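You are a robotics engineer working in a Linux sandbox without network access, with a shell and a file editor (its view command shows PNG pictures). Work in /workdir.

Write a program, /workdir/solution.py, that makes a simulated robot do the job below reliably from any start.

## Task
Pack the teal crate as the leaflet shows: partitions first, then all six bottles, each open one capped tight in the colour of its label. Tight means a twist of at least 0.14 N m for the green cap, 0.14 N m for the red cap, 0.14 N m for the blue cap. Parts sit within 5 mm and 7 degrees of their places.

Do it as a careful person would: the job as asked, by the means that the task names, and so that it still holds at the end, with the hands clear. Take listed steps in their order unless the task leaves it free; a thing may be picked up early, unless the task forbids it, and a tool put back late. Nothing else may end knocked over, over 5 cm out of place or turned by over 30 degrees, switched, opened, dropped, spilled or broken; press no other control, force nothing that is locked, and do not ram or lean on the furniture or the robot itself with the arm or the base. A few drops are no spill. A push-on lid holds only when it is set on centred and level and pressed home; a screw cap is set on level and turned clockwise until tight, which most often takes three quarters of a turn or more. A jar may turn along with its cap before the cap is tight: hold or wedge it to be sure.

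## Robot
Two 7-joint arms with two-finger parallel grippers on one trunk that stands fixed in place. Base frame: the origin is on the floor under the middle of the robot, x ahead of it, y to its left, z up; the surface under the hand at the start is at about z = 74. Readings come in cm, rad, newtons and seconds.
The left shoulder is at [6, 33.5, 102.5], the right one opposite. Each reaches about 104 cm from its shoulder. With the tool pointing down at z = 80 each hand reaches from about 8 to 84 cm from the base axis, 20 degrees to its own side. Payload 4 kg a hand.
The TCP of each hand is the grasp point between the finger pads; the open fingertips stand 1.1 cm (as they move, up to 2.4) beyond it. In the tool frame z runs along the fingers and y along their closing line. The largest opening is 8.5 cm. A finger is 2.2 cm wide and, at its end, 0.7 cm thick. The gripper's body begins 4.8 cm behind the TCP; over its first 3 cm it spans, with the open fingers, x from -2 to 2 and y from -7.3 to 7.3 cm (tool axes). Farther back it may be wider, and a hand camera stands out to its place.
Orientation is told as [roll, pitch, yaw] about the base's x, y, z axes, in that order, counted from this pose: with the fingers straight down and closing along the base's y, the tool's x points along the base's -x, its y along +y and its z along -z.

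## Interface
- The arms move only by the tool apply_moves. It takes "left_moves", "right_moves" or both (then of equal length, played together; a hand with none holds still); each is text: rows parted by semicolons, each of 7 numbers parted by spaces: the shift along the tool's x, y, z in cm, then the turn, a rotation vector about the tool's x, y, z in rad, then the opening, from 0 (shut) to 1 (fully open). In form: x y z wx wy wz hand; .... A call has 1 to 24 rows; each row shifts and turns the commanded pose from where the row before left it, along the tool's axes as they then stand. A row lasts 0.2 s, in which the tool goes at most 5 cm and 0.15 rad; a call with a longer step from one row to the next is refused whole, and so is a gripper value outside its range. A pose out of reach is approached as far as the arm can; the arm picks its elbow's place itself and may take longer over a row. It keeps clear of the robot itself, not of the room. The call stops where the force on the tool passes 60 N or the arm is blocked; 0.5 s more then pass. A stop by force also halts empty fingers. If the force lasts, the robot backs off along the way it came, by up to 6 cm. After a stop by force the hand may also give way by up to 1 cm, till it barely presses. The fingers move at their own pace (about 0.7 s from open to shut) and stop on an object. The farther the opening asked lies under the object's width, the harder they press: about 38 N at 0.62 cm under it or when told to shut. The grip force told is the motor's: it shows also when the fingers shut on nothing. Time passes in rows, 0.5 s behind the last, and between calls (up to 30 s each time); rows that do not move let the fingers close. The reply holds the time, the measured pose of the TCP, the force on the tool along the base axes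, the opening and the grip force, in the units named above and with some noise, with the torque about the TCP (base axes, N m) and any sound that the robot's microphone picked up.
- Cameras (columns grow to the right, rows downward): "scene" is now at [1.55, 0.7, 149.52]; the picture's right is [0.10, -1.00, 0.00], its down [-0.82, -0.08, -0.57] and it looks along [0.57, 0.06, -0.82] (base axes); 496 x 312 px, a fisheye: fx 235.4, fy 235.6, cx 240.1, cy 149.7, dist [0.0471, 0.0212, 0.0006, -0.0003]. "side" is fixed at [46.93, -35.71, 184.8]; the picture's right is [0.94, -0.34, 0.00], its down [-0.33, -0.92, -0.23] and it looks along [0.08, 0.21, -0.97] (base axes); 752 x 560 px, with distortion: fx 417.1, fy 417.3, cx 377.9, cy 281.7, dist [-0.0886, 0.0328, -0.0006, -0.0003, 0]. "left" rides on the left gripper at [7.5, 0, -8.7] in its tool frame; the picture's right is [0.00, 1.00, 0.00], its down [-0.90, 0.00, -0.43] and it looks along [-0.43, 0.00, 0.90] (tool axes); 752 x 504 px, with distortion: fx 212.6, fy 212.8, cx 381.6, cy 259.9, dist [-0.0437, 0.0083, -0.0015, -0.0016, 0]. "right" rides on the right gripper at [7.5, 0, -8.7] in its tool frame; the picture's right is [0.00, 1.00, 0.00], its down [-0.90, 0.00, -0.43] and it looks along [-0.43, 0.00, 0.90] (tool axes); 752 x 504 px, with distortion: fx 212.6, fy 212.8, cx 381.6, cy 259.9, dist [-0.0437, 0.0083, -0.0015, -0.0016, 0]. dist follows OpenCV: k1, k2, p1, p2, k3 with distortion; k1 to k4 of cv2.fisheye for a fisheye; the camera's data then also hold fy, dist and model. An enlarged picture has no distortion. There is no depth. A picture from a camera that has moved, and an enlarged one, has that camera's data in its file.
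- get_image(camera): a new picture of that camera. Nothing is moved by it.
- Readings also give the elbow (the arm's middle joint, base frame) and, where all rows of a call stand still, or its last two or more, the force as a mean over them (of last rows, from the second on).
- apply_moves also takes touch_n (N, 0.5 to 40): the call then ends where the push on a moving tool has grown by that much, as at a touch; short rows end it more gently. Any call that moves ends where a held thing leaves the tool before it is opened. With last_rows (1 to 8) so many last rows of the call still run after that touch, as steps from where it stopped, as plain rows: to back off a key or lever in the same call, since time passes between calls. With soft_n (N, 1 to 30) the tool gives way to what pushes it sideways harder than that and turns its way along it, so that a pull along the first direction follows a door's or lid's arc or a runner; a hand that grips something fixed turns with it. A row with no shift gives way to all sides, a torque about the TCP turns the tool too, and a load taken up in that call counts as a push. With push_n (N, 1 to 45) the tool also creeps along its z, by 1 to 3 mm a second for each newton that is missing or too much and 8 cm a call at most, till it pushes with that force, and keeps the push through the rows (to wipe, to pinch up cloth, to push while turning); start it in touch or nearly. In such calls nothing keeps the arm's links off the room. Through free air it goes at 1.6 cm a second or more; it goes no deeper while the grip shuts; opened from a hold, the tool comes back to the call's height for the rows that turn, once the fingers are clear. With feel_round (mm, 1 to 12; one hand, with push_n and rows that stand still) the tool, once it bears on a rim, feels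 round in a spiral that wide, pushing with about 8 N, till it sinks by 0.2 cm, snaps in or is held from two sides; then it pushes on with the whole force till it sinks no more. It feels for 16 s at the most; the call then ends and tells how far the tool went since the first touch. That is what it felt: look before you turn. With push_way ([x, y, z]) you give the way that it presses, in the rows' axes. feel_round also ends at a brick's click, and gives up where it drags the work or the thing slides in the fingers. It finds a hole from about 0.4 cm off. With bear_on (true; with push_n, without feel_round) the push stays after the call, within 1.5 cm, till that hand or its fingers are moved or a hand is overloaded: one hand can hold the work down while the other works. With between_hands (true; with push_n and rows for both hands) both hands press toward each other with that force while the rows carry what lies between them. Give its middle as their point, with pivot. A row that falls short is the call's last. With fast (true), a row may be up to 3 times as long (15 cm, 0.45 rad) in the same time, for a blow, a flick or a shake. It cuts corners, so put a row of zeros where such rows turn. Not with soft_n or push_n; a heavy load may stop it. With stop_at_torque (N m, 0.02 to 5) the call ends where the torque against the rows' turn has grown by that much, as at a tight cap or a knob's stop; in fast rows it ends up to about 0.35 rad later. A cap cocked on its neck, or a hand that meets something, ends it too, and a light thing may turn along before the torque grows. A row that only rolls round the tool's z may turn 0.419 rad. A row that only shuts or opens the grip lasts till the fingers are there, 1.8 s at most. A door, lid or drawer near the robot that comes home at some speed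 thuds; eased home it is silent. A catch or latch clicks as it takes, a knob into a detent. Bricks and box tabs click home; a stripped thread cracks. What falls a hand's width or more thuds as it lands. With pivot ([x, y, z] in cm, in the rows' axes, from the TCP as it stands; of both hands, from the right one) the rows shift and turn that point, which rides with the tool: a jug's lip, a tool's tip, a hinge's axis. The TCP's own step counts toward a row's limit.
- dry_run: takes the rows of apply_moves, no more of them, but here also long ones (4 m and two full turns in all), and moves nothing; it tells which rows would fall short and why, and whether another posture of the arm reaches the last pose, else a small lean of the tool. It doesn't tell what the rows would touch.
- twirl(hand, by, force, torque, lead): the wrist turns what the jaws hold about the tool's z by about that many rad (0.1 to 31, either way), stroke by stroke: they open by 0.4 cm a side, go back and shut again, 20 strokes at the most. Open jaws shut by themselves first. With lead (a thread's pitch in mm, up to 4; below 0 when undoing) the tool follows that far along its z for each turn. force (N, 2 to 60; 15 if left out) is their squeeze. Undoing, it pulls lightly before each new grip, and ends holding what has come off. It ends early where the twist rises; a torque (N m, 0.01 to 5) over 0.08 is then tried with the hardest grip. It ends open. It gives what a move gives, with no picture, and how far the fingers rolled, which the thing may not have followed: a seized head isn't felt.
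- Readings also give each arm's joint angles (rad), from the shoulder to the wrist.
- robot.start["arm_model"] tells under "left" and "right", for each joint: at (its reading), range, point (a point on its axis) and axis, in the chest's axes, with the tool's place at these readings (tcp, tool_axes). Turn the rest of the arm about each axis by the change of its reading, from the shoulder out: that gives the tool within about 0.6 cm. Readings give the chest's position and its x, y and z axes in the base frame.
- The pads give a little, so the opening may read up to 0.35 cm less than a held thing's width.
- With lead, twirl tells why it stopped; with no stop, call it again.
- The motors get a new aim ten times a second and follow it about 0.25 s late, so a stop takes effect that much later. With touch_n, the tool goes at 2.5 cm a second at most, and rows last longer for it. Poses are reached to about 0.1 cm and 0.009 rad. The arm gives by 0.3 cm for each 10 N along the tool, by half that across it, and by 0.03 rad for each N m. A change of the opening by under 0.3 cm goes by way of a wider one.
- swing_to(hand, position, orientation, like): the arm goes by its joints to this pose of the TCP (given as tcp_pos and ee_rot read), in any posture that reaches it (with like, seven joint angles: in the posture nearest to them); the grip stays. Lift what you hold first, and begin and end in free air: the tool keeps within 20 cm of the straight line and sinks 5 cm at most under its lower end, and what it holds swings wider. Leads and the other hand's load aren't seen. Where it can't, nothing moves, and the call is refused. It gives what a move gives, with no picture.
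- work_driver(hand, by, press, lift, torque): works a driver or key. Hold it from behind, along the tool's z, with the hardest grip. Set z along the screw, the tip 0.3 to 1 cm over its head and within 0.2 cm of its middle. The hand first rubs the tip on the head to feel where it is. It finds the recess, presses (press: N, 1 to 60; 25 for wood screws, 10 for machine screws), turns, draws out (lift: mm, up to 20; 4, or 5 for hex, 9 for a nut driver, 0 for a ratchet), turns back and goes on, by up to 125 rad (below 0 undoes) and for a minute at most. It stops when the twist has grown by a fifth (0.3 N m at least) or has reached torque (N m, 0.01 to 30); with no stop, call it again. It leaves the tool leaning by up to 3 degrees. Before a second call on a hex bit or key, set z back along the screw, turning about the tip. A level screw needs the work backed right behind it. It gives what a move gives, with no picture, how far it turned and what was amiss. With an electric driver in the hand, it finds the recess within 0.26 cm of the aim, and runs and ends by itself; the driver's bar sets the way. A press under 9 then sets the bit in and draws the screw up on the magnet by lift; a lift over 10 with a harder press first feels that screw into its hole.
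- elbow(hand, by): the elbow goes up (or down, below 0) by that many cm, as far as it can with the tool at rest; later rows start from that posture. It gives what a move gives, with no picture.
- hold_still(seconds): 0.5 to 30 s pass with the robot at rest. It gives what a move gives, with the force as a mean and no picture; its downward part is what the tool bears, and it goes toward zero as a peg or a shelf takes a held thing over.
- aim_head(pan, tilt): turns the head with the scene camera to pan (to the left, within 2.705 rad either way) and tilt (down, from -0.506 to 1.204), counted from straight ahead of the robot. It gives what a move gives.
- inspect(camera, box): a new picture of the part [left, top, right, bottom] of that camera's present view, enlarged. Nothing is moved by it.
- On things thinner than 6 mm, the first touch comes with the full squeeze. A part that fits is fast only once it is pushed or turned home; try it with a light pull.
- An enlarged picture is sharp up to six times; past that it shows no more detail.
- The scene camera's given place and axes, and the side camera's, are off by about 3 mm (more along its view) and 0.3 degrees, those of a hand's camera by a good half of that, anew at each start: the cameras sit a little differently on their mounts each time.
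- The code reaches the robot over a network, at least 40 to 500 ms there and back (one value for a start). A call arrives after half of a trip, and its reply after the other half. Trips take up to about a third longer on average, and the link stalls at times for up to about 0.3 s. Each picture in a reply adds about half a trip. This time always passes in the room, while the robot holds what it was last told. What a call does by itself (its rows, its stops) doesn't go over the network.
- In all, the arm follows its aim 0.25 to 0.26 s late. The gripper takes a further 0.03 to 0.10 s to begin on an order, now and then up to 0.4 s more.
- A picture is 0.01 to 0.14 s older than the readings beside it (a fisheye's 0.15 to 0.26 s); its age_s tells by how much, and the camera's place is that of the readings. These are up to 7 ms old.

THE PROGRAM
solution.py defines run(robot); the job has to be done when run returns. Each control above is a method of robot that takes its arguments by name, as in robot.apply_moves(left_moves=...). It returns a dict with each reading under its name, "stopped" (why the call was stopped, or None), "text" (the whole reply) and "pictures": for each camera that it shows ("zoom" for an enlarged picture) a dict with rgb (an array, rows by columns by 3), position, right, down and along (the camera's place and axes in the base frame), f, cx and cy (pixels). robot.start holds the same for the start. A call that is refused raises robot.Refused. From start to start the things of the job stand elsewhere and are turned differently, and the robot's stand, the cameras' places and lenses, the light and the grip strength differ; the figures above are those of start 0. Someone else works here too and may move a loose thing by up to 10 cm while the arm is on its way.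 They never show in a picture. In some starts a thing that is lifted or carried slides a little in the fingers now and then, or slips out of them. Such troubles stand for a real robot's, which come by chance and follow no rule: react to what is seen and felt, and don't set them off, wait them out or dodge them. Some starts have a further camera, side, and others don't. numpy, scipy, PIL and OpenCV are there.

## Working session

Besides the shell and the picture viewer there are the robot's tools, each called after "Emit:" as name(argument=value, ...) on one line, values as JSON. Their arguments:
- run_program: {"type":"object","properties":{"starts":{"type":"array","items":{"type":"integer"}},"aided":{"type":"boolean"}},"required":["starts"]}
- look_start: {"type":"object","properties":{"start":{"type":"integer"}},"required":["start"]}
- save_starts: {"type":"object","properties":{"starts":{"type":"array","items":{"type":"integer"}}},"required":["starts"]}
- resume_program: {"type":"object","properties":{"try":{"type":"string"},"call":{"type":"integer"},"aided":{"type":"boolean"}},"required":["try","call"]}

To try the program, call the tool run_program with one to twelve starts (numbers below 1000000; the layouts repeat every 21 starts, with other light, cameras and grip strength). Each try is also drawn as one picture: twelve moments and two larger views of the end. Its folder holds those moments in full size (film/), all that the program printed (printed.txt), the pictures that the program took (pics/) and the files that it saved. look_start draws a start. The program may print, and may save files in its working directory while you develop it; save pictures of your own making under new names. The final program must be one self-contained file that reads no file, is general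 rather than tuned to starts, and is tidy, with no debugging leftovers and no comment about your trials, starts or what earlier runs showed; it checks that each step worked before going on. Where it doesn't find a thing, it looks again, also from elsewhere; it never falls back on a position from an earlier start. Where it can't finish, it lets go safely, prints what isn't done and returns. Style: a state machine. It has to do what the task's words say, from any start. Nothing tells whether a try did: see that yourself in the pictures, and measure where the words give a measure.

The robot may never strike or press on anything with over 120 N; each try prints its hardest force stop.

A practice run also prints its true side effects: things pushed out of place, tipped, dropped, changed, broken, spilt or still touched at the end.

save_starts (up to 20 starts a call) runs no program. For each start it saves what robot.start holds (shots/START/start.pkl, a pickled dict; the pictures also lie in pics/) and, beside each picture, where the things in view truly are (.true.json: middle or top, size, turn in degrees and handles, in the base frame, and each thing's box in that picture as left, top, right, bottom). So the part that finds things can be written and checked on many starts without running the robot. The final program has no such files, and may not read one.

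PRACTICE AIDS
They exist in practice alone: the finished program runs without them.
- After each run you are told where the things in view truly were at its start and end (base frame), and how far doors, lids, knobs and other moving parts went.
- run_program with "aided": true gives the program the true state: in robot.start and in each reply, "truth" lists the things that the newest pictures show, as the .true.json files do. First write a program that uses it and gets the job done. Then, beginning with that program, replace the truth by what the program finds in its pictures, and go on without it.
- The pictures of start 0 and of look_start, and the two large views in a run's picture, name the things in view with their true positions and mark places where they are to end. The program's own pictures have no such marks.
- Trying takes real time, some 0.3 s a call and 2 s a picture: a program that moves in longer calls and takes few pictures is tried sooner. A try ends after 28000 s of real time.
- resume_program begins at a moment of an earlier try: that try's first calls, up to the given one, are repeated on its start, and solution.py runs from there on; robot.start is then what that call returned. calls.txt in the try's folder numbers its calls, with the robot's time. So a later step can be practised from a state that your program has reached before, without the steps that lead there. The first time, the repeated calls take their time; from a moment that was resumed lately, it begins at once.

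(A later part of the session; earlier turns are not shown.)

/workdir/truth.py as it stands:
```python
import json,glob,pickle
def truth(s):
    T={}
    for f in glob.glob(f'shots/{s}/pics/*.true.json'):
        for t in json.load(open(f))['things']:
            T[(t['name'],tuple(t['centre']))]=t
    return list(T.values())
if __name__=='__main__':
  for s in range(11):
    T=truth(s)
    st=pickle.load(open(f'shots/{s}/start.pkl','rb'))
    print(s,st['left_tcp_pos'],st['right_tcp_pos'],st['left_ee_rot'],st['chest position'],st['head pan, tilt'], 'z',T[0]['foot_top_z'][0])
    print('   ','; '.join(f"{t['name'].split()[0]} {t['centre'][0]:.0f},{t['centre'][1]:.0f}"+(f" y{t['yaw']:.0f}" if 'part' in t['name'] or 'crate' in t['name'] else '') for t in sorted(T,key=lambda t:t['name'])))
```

```bash
cd /workdir; cat dev/rect.py dev/mont.py; python3 -c "
from truth import truth
for t in truth(0): print(t)
"; ls shots/0 shots/0/pics
```

```text
from base0 import *
from PIL import Image, ImageDraw
def rect(pic,C,ax,ay,xr,yr,s=50):
    xs=np.arange(xr[0]*s,xr[1]*s+1)/s;ys=np.arange(yr[0]*s,yr[1]*s+1)[::-1]/s
    X,Y=np.meshgrid(xs,ys)
    P=np.asarray(C)+X.reshape(-1,1)*np.asarray(ax)+Y.reshape(-1,1)*np.asarray(ay)
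    uv=project(pic,P).astype(np.float32).reshape(*X.shape,2)
    return cv2.remap(pic['rgb'],uv[...,0],uv[...,1],cv2.INTER_CUBIC)
def grid(im,xr,yr,s=50,st=1):
    im=Image.fromarray(im);d=ImageDraw.Draw(im,'RGBA')
    for x in np.arange(np.ceil(xr[0]/st)*st,xr[1]+1e-6,st):
        u=(x-xr[0])*s;d.line([u,0,u,im.size[1]],fill=(255,0,255,70));d.text((u+2,2),'%g'%round(x,2),fill=(255,255,0))
    for y in np.arange(np.ceil(yr[0]/st)*st,yr[1]+1e-6,st):
        v=(yr[1]-y)*s;d.line([0,v,im.size[0],v],fill=(255,0,255,70));d.text((2,v+2),'%g'%round(y,2),fill=(255,255,0))
    return im
import sys
from PIL import Image, ImageDraw
def mont(files,out,cols=2,scale=1.0):
    ims=[Image.open(f).convert('RGB') for f in files]
    ims=[i.resize((int(i.size[0]*scale),int(i.size[1]*scale)),Image.LANCZOS) for i in ims]
    w=max(i.size[0] for i in ims);h=max(i.size[1] for i in ims)
    o=Image.new('RGB',(w*cols,h*((len(ims)+cols-1)//cols)))
    for k,(i,f) in enumerate(zip(ims,files)):
        o.paste(i,(w*(k%cols),h*(k//cols)));ImageDraw.Draw(o).text((w*(k%cols)+3,h*(k//cols)+3),f.split('/')[-1],fill=(255,0,255))
    o.save(out)
if __name__=='__main__':
    mont(sys.argv[4:],sys.argv[1],int(sys.argv[2]),float(sys.argv[3]))
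{'name': 'refill crate', 'centre': [55.8, -3.1, 77.4], 'size': [19.0, 11.4, 6.8], 'yaw': 141.0, 'tilt': 0, 'foot_top_z': [74.0, 80.8], 'box': [243, 213, 344, 306]}
{'name': 'long partition', 'centre': [75.5, 20.3, 77.6], 'size': [15.6, 0.3, 6.0], 'yaw': -70.0, 'tilt': 0, 'foot_top_z': [74.6, 80.6], 'box': [375, 324, 441, 357]}
{'name': 'short partition', 'centre': [67.7, 19.6, 77.6], 'size': [10.2, 0.3, 6.0], 'yaw': -70.0, 'tilt': 0, 'foot_top_z': [74.6, 80.6], 'box': [383, 301, 429, 328]}
{'name': 'short partition', 'centre': [72.6, 17.1, 77.6], 'size': [10.2, 0.3, 6.0], 'yaw': -70.0, 'tilt': 0, 'foot_top_z': [74.6, 80.6], 'box': [373, 321, 416, 345]}
{'name': 'ketchup bottle', 'centre': [60.2, 41.1, 81.2], 'size': [4.6, 4.6, 14.3], 'yaw': 128.0, 'tilt': 0, 'foot_top_z': [74.0, 88.3], 'box': [489, 267, 549, 326]}
{'name': 'fish sauce bottle', 'centre': [54.9, -24.5, 81.2], 'size': [4.6, 4.6, 14.3], 'yaw': 137.0, 'tilt': 0, 'foot_top_z': [74.0, 88.3], 'box': [128, 245, 214, 300]}
{'name': 'chilli sauce bottle', 'centre': [51.1, 17.9, 81.2], 'size': [4.6, 4.6, 14.3], 'yaw': -31.0, 'tilt': 0, 'foot_top_z': [74.0, 88.3], 'box': [388, 228, 417, 280]}
{'name': 'vinegar bottle', 'centre': [84.9, -32.2, 81.0], 'size': [4.6, 4.6, 14.0], 'yaw': -37.0, 'tilt': 0, 'foot_top_z': [74.0, 88.0], 'box': [199, 346, 224, 361]}
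{'name': 'soy sauce bottle', 'centre': [73.0, 2.9, 81.0], 'size': [4.6, 4.6, 14.0], 'yaw': -70.0, 'tilt': 0, 'foot_top_z': [74.0, 88.0], 'box': [316, 314, 345, 373]}
{'name': 'cooking oil bottle', 'centre': [68.8, -50.3, 81.0], 'size': [4.6, 4.6, 14.0], 'yaw': 22.0, 'tilt': 0, 'foot_top_z': [74.0, 88.0], 'box': [37, 297, 135, 354]}
{'name': 'green cap', 'centre': [62.3, -44.9, 74.8], 'size': [3.2, 3.2, 1.6], 'yaw': -9.0, 'tilt': 0, 'foot_top_z': [74.0, 75.6], 'box': [119, 277, 136, 292]}
{'name': 'red cap', 'centre': [49.7, -37.0, 74.8], 'size': [3.2, 3.2, 1.6], 'yaw': 55.0, 'tilt': 0, 'foot_top_z': [74.0, 75.6], 'box': [123, 224, 147, 241]}
{'name': 'blue cap', 'centre': [71.3, -4.7, 74.8], 'size': [3.2, 3.2, 1.6], 'yaw': -30.0, 'tilt': 0, 'foot_top_z': [74.0, 75.6], 'box': [307, 311, 311, 323]}
{'name': 'partition holder', 'centre': [72.0, 19.0, 75.0], 'size': [17.0, 11.0, 2.0], 'yaw': -70.0, 'tilt': 0, 'foot_top_z': [74.0, 76.0], 'box': [360, 290, 441, 346]}
shots/0:
pics
start.pkl

shots/0/pics:
000_left.json
000_left.png
000_left.true.json
000_right.json
000_right.png
000_right.true.json
000_scene.json
000_scene.png
000_scene.true.json
000_side.json
000_side.png
000_side.true.json
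```

View /workdir/shots/0/pics/000_left.png

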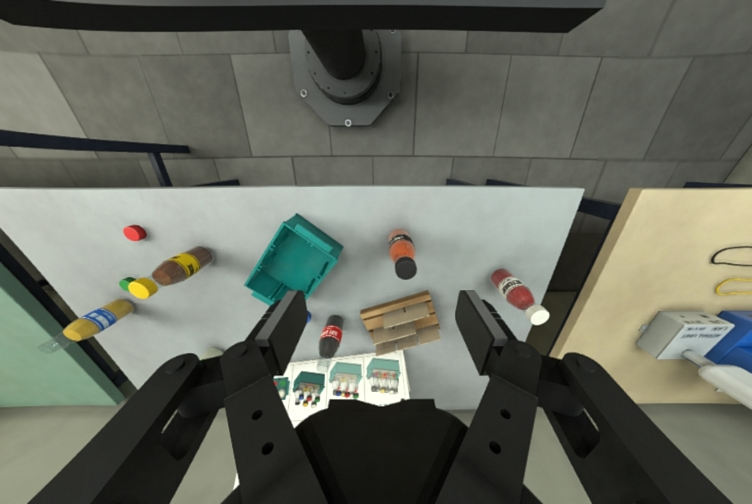

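View /workdir/shots/0/pics/000_right.png

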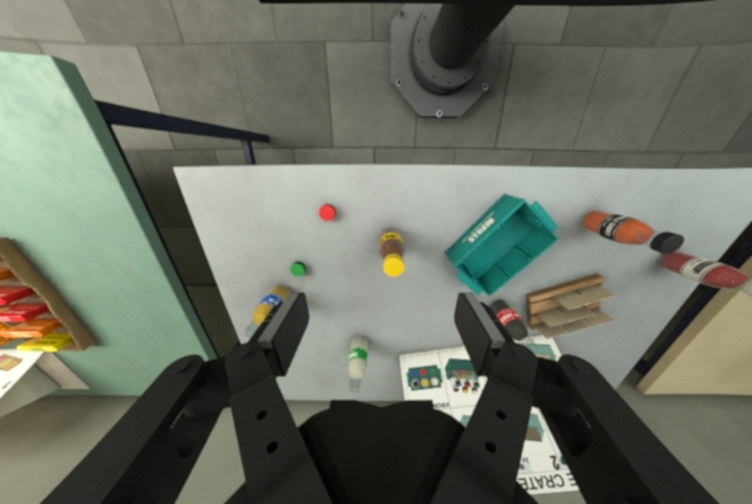

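View /workdir/shots/0/pics/000_scene.png

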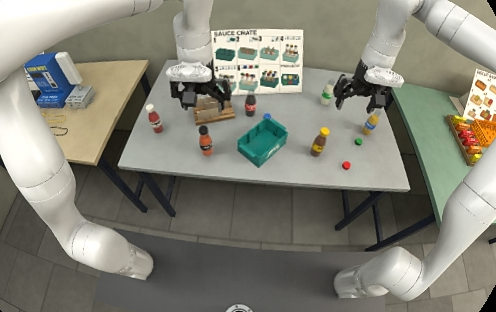

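```bash
cd /workdir; python3 truth.py; python3 -c "
import pickle
s=pickle.load(open('shots/0/start.pkl','rb'))
for k,v in s.items():
    if k=='pictures':
        for c,p in v.items(): print(c,{a:(b if a!='rgb' else b.shape) for a,b in p.items()})
    elif k!='text': print(k,v)
"
```

```text
0 [43.68, 14.3, 106.93] [47.59, -26.31, 107.88] [0.0, 0.0, 0.0] [0.0, 0.01, 102.49] [0.099, 0.963] z 74.0
    blue 71,-5; chilli 51,18; cooking 69,-50; fish 55,-24; green 62,-45; ketchup 60,41; long 76,20 y-70; partition 72,19 y-70; red 50,-37; refill 56,-3 y141; short 68,20 y-70; short 73,17 y-70; soy 73,3; vinegar 85,-32
1 [40.52, 21.72, 108.88] [43.13, -16.05, 109.05] [0.0, 0.0, 0.0] [-0.02, -0.01, 102.46] [0.515, 0.846] z 74.0
    blue 73,-29; chilli 60,49; cooking 49,-15; fish 48,31; green 67,-8; ketchup 48,44; long 69,29 y-78; partition 65,28 y-78; red 74,-12; refill 56,4 y-172; short 61,29 y-78; short 66,26 y-78; soy 55,-25; vinegar 57,-9
2 [44.3, 12.24, 108.98] [45.61, -29.57, 103.39] [0.0, 0.0, 0.0] [0.03, -0.01, 102.47] [0.204, 0.937] z 74.0
    blue 80,-38; chilli 54,34; cooking 66,-41; fish 52,20; green 46,-32; ketchup 76,38; long 73,17 y-104; partition 69,18 y-104; red 58,-40; refill 68,-2 y170; short 66,21 y-104; short 68,16 y-104; soy 76,-22; vinegar 57,-54
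3 [53.88, 7.06, 110.32] [44.39, -31.36, 105.03] [0.0, 0.0, 0.0] [0.02, -0.0, 102.46] [-0.284, 0.962] z 74.0
    blue 76,-57; chilli 52,29; cooking 59,-32; fish 50,-4; green 54,-55; ketchup 59,11; long 73,15 y-89; partition 70,15 y-89; red 74,-32; refill 68,-12 y-168; short 66,17 y-89; short 70,13 y-89; soy 51,-14; vinegar 68,-24
4 [43.69, 14.31, 105.32] [47.86, -25.8, 107.48] [0.0, 0.0, 0.0] [-0.0, -0.0, 102.48] [-0.096, 0.789] z 74.0
    blue 52,-31; chilli 52,40; cooking 63,-34; fish 48,8; green 72,-46; ketchup 60,32; long 76,31 y-80; partition 72,30 y-80; red 63,-43; refill 60,-3 y92; short 68,31 y-80; short 72,28 y-80; soy 53,-38; vinegar 53,-46
5 [49.73, 29.5, 100.92] [44.17, -12.75, 109.1] [0.0, 0.0, 0.0] [-0.02, -0.01, 102.48] [0.136, 0.932] z 74.0
    blue 46,1; chilli 47,45; cooking 73,-14; fish 43,9; green 44,-12; ketchup 50,33; long 68,25 y-67; partition 64,24 y-67; red 69,-24; refill 61,2 y33; short 60,24 y-67; short 65,22 y-67; soy 64,-33; vinegar 56,-18
6 [41.77, 19.2, 110.1] [46.7, -27.78, 103.06] [0.0, 0.0, 0.0] [-0.01, 0.01, 102.46] [-0.298, 0.967] z 74.0
    blue 57,-22; chilli 61,34; cooking 78,-28; fish 54,6; green 52,-41; ketchup 58,16; long 73,21 y-91; partition 69,21 y-91; red 67,-39; refill 57,-8 y18; short 65,23 y-91; short 69,19 y-91; soy 65,-23; vinegar 69,-50
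7 [49.5, 22.43, 105.81] [51.37, -17.66, 102.13] [0.0, 0.0, 0.0] [-0.01, -0.01, 102.49] [0.031, 0.937] z 74.0
    blue 73,-44; chilli 51,35; cooking 75,-18; fish 65,-15; green 54,-16; ketchup 60,25; long 81,30 y-87; partition 77,30 y-87; red 48,-28; refill 55,3 y-167; short 73,31 y-87; short 77,28 y-87; soy 78,-28; vinegar 64,-28
8 [46.1, 28.79, 106.31] [52.32, -14.52, 100.63] [0.0, 0.0, 0.0] [0.0, -0.01, 102.49] [0.007, 1.007] z 74.0
    blue 52,4; chilli 52,35; cooking 75,-20; fish 50,12; green 64,-26; ketchup 63,18; long 78,31 y-121; partition 75,33 y-121; red 56,-28; refill 69,3 y92; short 73,36 y-121; short 74,31 y-121; soy 58,-20; vinegar 63,-39
9 [42.57, 17.38, 107.4] [49.42, -22.67, 104.95] [0.0, 0.0, 0.0] [-0.01, 0.01, 102.48] [-0.284, 0.953] z 74.0
    blue 46,-4; chilli 53,15; cooking 74,-16; fish 44,19; green 67,-40; ketchup 44,6; long 69,19 y-110; partition 66,20 y-110; red 58,-48; refill 56,-22 y-83; short 63,24 y-110; short 65,18 y-110; soy 69,-24; vinegar 73,-46
10 [50.92, 29.15, 102.29] [43.13, -15.95, 107.6] [0.0, -0.002, 0.0] [0.0, -0.02, 102.48] [-0.035, 0.846] z 74.0
    blue 67,-10; chilli 49,37; cooking 70,-17; fish 47,25; green 57,-35; ketchup 54,49; long 73,34 y-102; partition 69,35 y-102; red 56,-15; refill 63,4 y99; short 66,38 y-102; short 69,33 y-102; soy 49,-1; vinegar 46,-15
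stopped None
time_s 0.0
left_tcp_pos [43.68, 14.3, 106.93]
left_ee_rot [0.0, 0.0, 0.0]
left_ft_force [0.1, 0.4, 0.8]
left_torque [-0.03, -0.01, -0.05]
left_grip_width 8.52
left_gripper_force 0.0
left_joint angles [0.08, 0.311, -0.524, 1.457, 0.155, 1.415, 2.534]
left_elbow [18.64, 32.35, 142.46]
right_tcp_pos [47.59, -26.31, 107.88]
right_ee_rot [0.0, 0.0, -0.001]
right_ft_force [0.0, -0.6, 0.4]
right_torque [0.0, -0.03, 0.0]
right_grip_width 8.51
right_gripper_force 0.0
right_joint angles [-0.623, 0.6, -1.396, 1.417, 0.59, 1.599, 2.423]
right_elbow [24.33, -47.26, 137.59]
chest position [0.0, 0.01, 102.49]
chest axes [[1.0, -0.0002, 0.0], [0.0002, 1.0, 0.0], [0.0, 0.0, 1.0]]
head pan, tilt [0.099, 0.963]
scene {'position': array([  1.55,   0.7 , 149.52]), 'right': array([ 0.0983, -0.9952,  0.    ]), 'down': array([-0.8174, -0.0808, -0.5704]), 'along': array([ 0.5677,  0.0561, -0.8213]), 'f': 235.4, 'cx': 240.1, 'cy': 149.7, 'fy': 235.6, 'dist': array([ 0.0471,  0.0212,  0.0006, -0.0003]), 'model': 'fisheye', 'age_s': 0.21, 'rgb': (312, 496, 3)}
right {'position': array([ 40.11, -26.29, 116.63]), 'right': array([0.001, 1.   , 0.002]), 'down': array([ 0.9022, -0.0017,  0.4312]), 'along': array([ 0.4312,  0.0013, -0.9022]), 'f': 212.6, 'cx': 381.6, 'cy': 259.9, 'fy': 212.8, 'dist': array([-0.0437,  0.0083, -0.0015, -0.0016,  0.    ]), 'model': 'radial', 'age_s': 0.049, 'rgb': (504, 752, 3)}
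left {'position': array([ 36.19,  14.4 , 115.6 ]), 'right': array([7.0e-04, 1.0e+00, 1.1e-03]), 'down': array([ 0.9025, -0.0011,  0.4308]), 'along': array([ 4.308e-01,  7.000e-04, -9.025e-01]), 'f': 212.6, 'cx': 381.6, 'cy': 259.9, 'fy': 212.8, 'dist': array([-0.0437,  0.0083, -0.0015, -0.0016,  0.    ]), 'model': 'radial', 'age_s': 0.022, 'rgb': (504, 752, 3)}
side {'position': array([ 46.93, -35.71, 184.8 ]), 'right': array([ 0.9421, -0.3352,  0.    ]), 'down': array([-0.3264, -0.9174, -0.2277]), 'along': array([ 0.0763,  0.2145, -0.9737]), 'f': 417.1, 'cx': 377.9, 'cy': 281.7, 'fy': 417.3, 'dist': array([-0.0886,  0.0328, -0.0006, -0.0003,  0.    ]), 'model': 'radial', 'age_s': 0.043, 'rgb': (560, 752, 3)}
arm_model {'left': {'at': [0.08098, 0.31015, -0.52273, 1.45735, 0.15481, 1.41511, 2.53474], 'range': [[-3.05433, 3.05433], [-2.19911, 2.19911], [-3.05433, 3.05433], [0.03491, 2.53073], [-3.05433, 3.05433], [-2.04204, 2.04204], [-3.05433, 3.05433]], 'point': [[6.0, 33.0, -12.84], [6.04, 33.54, 0.0], [12.49, 33.65, 20.03], [18.55, 32.61, 40.17], [35.11, 20.33, 37.03], [43.7, 14.35, 35.39], [43.69, 14.33, 18.65]], 'axis': [[0.0, 0.0, -1.0], [0.0809, 0.9967, 0.0], [0.3042, -0.0247, 0.9523], [0.544, 0.8251, -0.1524], [0.8114, -0.5636, -0.1549], [0.5705, 0.8213, 0.0], [0.0001, -0.0001, -1.0]], 'slides': [False, False, False, False, False, False, False], 'tcp': [43.69, 14.33, 4.44], 'tool_axes': [[-1.0, 0.0002, -0.0001], [0.0002, 1.0, -0.0001], [0.0001, -0.0001, -1.0]]}, 'right': {'at': [-0.62238, 0.60022, -1.39609, 1.41756, 0.59027, 1.59872, 2.42252], 'range': [[-3.05433, 3.05433], [-2.19911, 2.19911], [-3.05433, 3.05433], [0.03491, 2.53073], [-3.05433, 3.05433], [-2.04204, 2.04204], [-3.05433, 3.05433]], 'point': [[6.0, -33.0, -12.84], [5.69, -33.44, 0.0], [14.97, -40.88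, 17.36], [24.27, -47.42, 35.08], [39.6, -33.31, 36.03], [47.56, -26.33, 36.34], [47.56, -26.31, 19.59]], 'axis': [[0.0, 0.0, 1.0], [0.5829, 0.8125, 0.0], [-0.4589, 0.3293, -0.8252], [-0.559, 0.615, 0.5562], [-0.7526, -0.6579, -0.0289], [-0.6581, 0.7529, -0.0001], [-0.0008, -0.0006, 1.0]], 'slides': [False, False, False, False, False, False, False], 'tcp': [47.57, -26.3, 5.39], 'tool_axes': [[-1.0, 0.0008, -0.0008], [0.0008, 1.0, 0.0006], [0.0008, 0.0006, -1.0]]}}
```

```bash
cd /workdir; mkdir -p tmp; python3 -c "
import pickle
from PIL import Image
for r in ('004_start0','005_start0','007_start7'):
    for i,o in enumerate(pickle.load(open(f'runs/{r}/out.pkl','rb'))):
        Image.fromarray(o['pic']['rgb']).save(f'tmp/{r[:3]}_{i}.png');print(r,i,o['tag'],o['box'],round(o['pic']['f']),o['pic']['position'].round(1),o['w'])
"; python3 dev/mont.py tmp/m.png 3 0.66 tmp/004_0.png tmp/004_3.png tmp/004_5.png tmp/005_*.png
```

```text
Traceback (most recent call last):
  File "<string>", line 6, in <module>
    Image.fromarray(o['pic']['rgb']).save(f'tmp/{r[:3]}_{i}.png');print(r,i,o['tag'],o['box'],round(o['pic']['f']),o['pic']['position'].round(1),o['w'])
                                                                            ~^^^^^^^
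KeyError: 'tag'
Traceback (most recent call last):
  File "/workdir/dev/mont.py", line 12, in <module>
    mont(sys.argv[4:],sys.argv[1],int(sys.argv[2]),float(sys.argv[3]))
    ~~~~^^^^^^^^^^^^^^^^^^^^^^^^^^^^^^^^^^^^^^^^^^^^^^^^^^^^^^^^^^^^^^
  File "/workdir/dev/mont.py", line 4, in mont
    ims=[Image.open(f).convert('RGB') for f in files]
         ~~~~~~~~~~^^^
FileNotFoundError: [Errno 2] No such file or directory: 'tmp/004_3.png'
```

View /workdir/tmp/m.png

```text
The path /workdir/tmp/m.png does not exist. Please provide a valid path.
```

```bash
cd /workdir; python3 -c "
import pickle
from PIL import Image
for r in ('004_start0','005_start0','007_start7'):
    for i,o in enumerate(pickle.load(open(f'runs/{r}/out.pkl','rb'))):
        Image.fromarray(o['pic']['rgb']).save(f'tmp/{r[:3]}_{i}.png');print(r,i,o.get('tag'),o.get('box'),round(o['pic']['f']),o['pic']['position'].round(1),o.get('w'))
"; python3 dev/mont.py tmp/m.png 3 0.66 tmp/004_0.png tmp/004_3.png tmp/004_5.png tmp/005_*.png
```

```text
004_start0 0 None [292, 82, 478, 286] 510 [ 51.2  -3.  106.8] None
004_start0 1 None [286, 138, 474, 248] 834 [ 53.   -6.4 106.7] None
004_start0 2 None [317, 98, 441, 277] 585 [ 5.230e+01 -1.000e-01  1.066e+02] None
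004_start0 3 None [281, 86, 477, 281] 534 [ 55.8  -7.6 106.7] None
004_start0 4 None [319, 97, 443, 276] 585 [ 59.2  -5.9 106.7] None
004_start0 5 None [317, 177, 444, 340] 650 [ 65.4 -11.  102.8] None
004_start0 6 None [286, 207, 476, 317] 831 [ 47.9 -12.8 102.8] None
005_start0 0 oil [350, 185, 406, 328] 745 [ 44.4 -49.9  84.4] 8.51
005_start0 1 oilneck [356, 275, 400, 330] 1932 [ 44.4 -49.9  84.4] 8.51
005_start0 2 cap [409, 152, 472, 202] 2073 [ 44.4 -49.9  84.4] 8.51
005_start0 3 fish [577, 100, 751, 354] 396 [ 41.3 -44.1  84.8] 8.51
005_start0 4 fishneck [605, 258, 751, 355] 1004 [ 41.3 -44.1  84.8] 8.51
005_start0 5 oiltop [415, 232, 500, 327] 1106 [ 55.4 -59.1 105.6] 8.51
005_start0 6 oiltop [438, 274, 492, 323] 2134 [ 55.4 -59.1 105.6] 8.51
005_start0 7 holder [297, 199, 465, 303] 943 [ 61.8  15.4 102.6] 8.52
005_start0 8 holder [295, 148, 418, 303] 682 [ 72.6  11.  102.8] 8.52
005_start0 9 gripper [286, 288, 388, 436] 692 [ 37.9 -34.9 108.5] 8.51
005_start0 10 gripper [261, 288, 407, 494] 488 [ 37.9 -34.9 108.5] 8.51
007_start7 0 held [331, 205, 433, 339] 793 [ 64.3 -20.2  97.9] 2.49
007_start7 1 held [331, 205, 433, 339] 793 [ 64.3 -20.2 113.9] 2.49
007_start7 2 held [329, 204, 432, 339] 787 [ 55.4  10.5 113.8] 2.49
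007_start7 3 cap [339, 254, 425, 343] 1191 [ 54.   -8.1 105.5] 3.11
007_start7 4 cap [337, 224, 428, 333] 976 [ 48.2   1.  100.3] 3.11
007_start7 5 cap [323, 200, 445, 355] 683 [48.2  1.  99.1] 3.11
007_start7 6 cap [328, 201, 447, 356] 682 [57.  -4.2 98.9] 3.11
```

View /workdir/tmp/m.png

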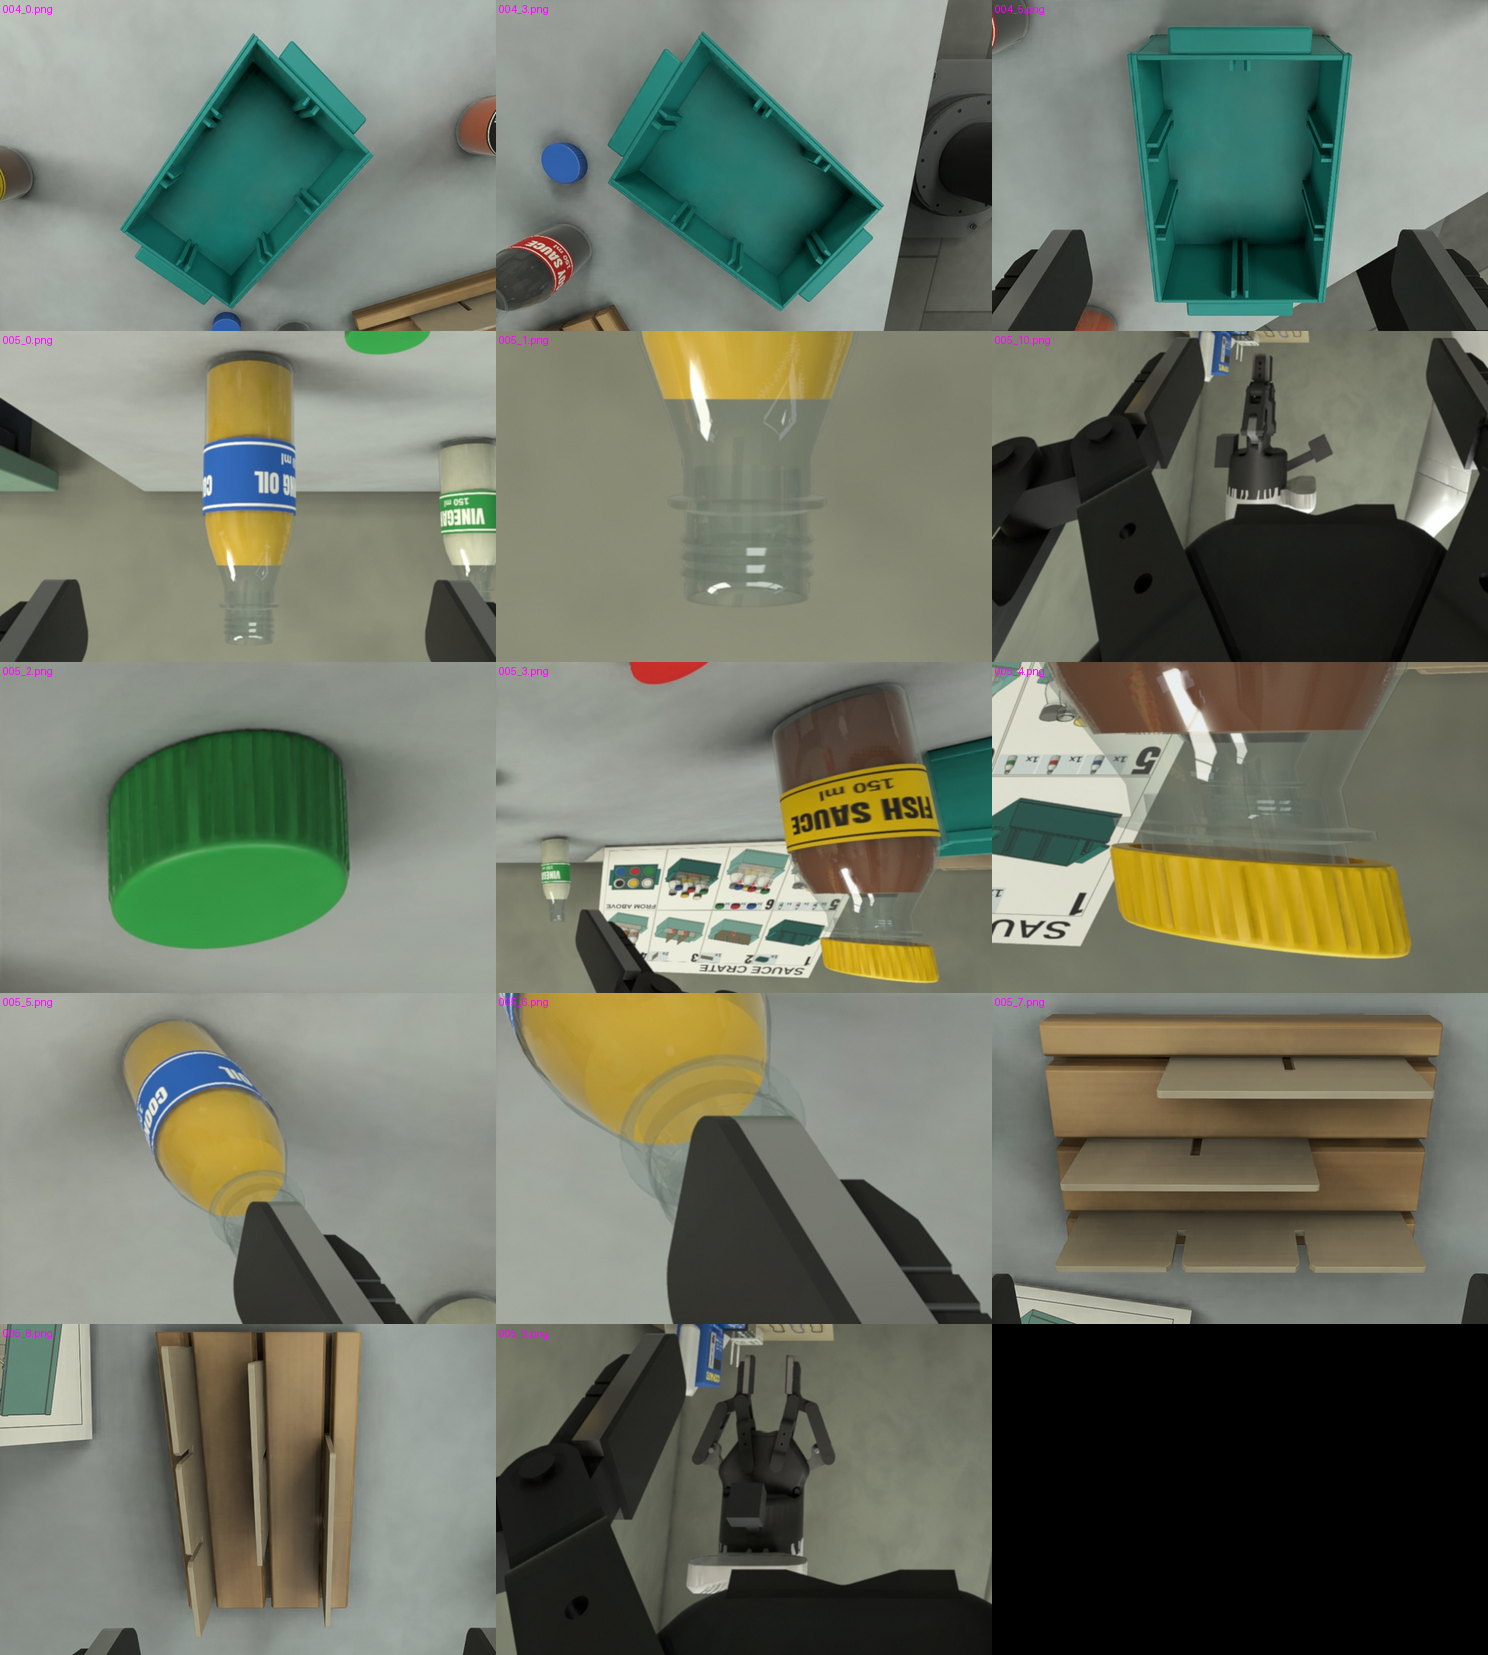

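```bash
cd /workdir; df -h . | tail -1; du -sh runs; ls runs/007_start7 runs/007_start7/pics | head -40; tail -30 runs/013_start7/printed.txt | cut -c1-330; cd dev; python3 kin_test.py | sed -n 8,50p
```

```text
/dev/vda        252G  1.6G   80G   2% /
138M	runs
runs/007_start7:
calls.txt
film
film.png
out.pkl
pics
printed.txt
solution.py

runs/007_start7/pics:
000_left.json
000_left.png
000_right.json
000_right.png
000_scene.json
000_scene.png
000_side.json
000_side.png
014_zoom.json
014_zoom.png
018_zoom.json
018_zoom.png
022_zoom.json
022_zoom.png
034_zoom.json
034_zoom.png
039_zoom.json
039_zoom.png
043_zoom.json
043_zoom.png
059_zoom.json
059_zoom.png
060_right.json
060_right.png
  left -0.019 F [-0.09, 0.45, 3.03] M [-0.03, -0.08, -0.61] 3.32  []
    bottle -138.0 rel 125.0 [55.7, 3.3, 88.0] 0
turn 2.593 F [-0.3, 1.1, -1.0] M [0.08, -0.03, 0.5] 3.14  []
  hold 2.595 F [0.22, 0.88, -0.07] M [0.06, -0.03, 0.44] 3.14  []
  left -0.015 F [-0.33, -0.21, 3.36] M [-0.06, -0.05, -0.48] 3.32  []
    bottle -137.0 rel 124.0 [55.7, 3.3, 88.0] 0
turn 2.497 F [0.6, 0.1, 0.1] M [0.02, -0.03, 0.49] 3.14  []
  hold 2.494 F [0.32, 0.12, -0.09] M [0.03, 0.01, 0.46] 3.14  []
  left -0.014 F [-0.2, -0.14, 3.21] M [0.01, -0.07, -0.47] 3.32  []
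    bottle -137.0 rel 124.0 [55.7, 3.3, 88.0] 0
turn 2.407 F [1.2, -0.6, 0.0] M [-0.02, 0.03, 0.76] 3.14  []
  hold 2.403 F [0.41, 0.04, -0.11] M [-0.02, -0.01, 0.7] 3.14  []
  left -0.021 F [-0.11, 0.2, 3.46] M [-0.02, -0.07, -0.74] 3.32  []
    bottle -138.0 rel 124.0 [55.7, 3.3, 88.0] 0
turn 2.299 F [0.5, 2.3, 0.9] M [0.06, -0.06, 0.67] 3.14  []
  hold 2.299 F [0.57, 1.96, 0.15] M [0.07, -0.03, 0.69] 3.14  []
  left -0.028 F [-0.02, -0.94, 3.54] M [0.09, -0.07, -0.66] 3.32  []
    bottle -139.0 rel 124.0 [55.6, 3.2, 88.0] 0
turn 2.201 F [0.2, -0.7, 0.7] M [0.0, 0.01, 0.59] 3.14  []
  hold 2.201 F [0.1, 0.36, 0.13] M [0.02, 0.0, 0.56] 3.14  []
  left -0.014 F [-0.09, -0.58, 3.55] M [-0.05, -0.05, -0.57] 3.32  []
    bottle -139.0 rel 124.0 [55.6, 3.3, 88.0] 0
turn 2.095 F [0.5, 1.0, 0.4] M [0.0, -0.01, 0.49] 3.11  []
  hold 2.095 F [0.61, 0.15, 0.02] M [0.02, -0.02, 0.49] 3.11  []
  left -0.011 F [-0.38, -0.52, 3.52] M [-0.07, -0.05, -0.48] 3.32  []
    bottle -139.0 rel 125.0 [55.6, 3.3, 88.0] 0
turn 1.998 F [1.1, 0.9, -0.4] M [0.0, -0.04, 0.59] 3.11  []
  hold 1.997 F [1.16, 1.06, -0.06] M [0.02, -0.09, 0.54] 3.11  []
  left -0.023 F [-0.74, -0.89, 3.99] M [0.04, -0.05, -0.56] 3.32  []
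    bottle -139.0 rel 124.0 [55.6, 3.2, 88.0] 0
[[  6.    33.01  89.65]
 [  6.    33.55 102.49]
 [  6.    34.18 123.52]
 [  6.    33.55 144.57]
 [  6.01  32.91 165.42]
 [  6.    32.9  176.01]
 [  6.    32.87 192.75]] [[ 0.  0. -1.]
 [ 0.  1.  0.]
 [-0. -0.  1.]
 [ 0.  1. -0.]
 [-0. -0.  1.]
 [-0.  1.  0.]
 [-0. -0.  1.]] [[ -1.     -0.     -0.      6.001]
 [  0.     -1.     -0.     32.872]
 [ -0.     -0.      1.    206.96 ]
 [  0.      0.      0.      1.   ]]
[[  6.   -32.99  89.65]
 [  6.   -33.53 102.49]
 [  6.   -34.16 123.52]
 [  6.   -33.53 144.57]
 [  6.01 -32.89 165.42]
 [  6.01 -32.88 176.01]
 [  6.01 -32.86 192.76]] [[ 0.  0.  1.]
 [-0.  1.  0.]
 [-0.  0. -1.]
 [-0.  1. -0.]
 [-0.  0. -1.]
 [-0.  1.  0.]
 [-0.  0. -1.]] [[ -1.      0.      0.      6.009]
 [ -0.     -1.     -0.    -32.862]
 [  0.     -0.      1.    206.957]
 [  0.      0.      0.      1.   ]]
[-0.01 -0.01  0.02] [ 0.001 -0.001 -0.   ]
[-0.04  0.02  0.04] [-0.001  0.001  0.001]
[-0.    0.04  0.02] [ 0.002 -0.     0.   ]
[ 0.   -0.04  0.  ] [-0.001 -0.001 -0.002]
[0.   0.03 0.05] [-0.001 -0.001  0.002]
[0.   0.02 0.05] [-0.001 -0.001  0.002]
[ 0.07 -0.04  0.03] [-0.001 -0.001 -0.   ]
[ 0.01  0.06 -0.  ] [ 0.001 -0.001  0.002]
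[-0.05 -0.01 -0.06] [ 0.001  0.002 -0.001]
[-0.02  0.05  0.01] [ 0.002 -0.    -0.   ]
[-0.02  0.02 -0.05] [-0.     0.001  0.001]
```

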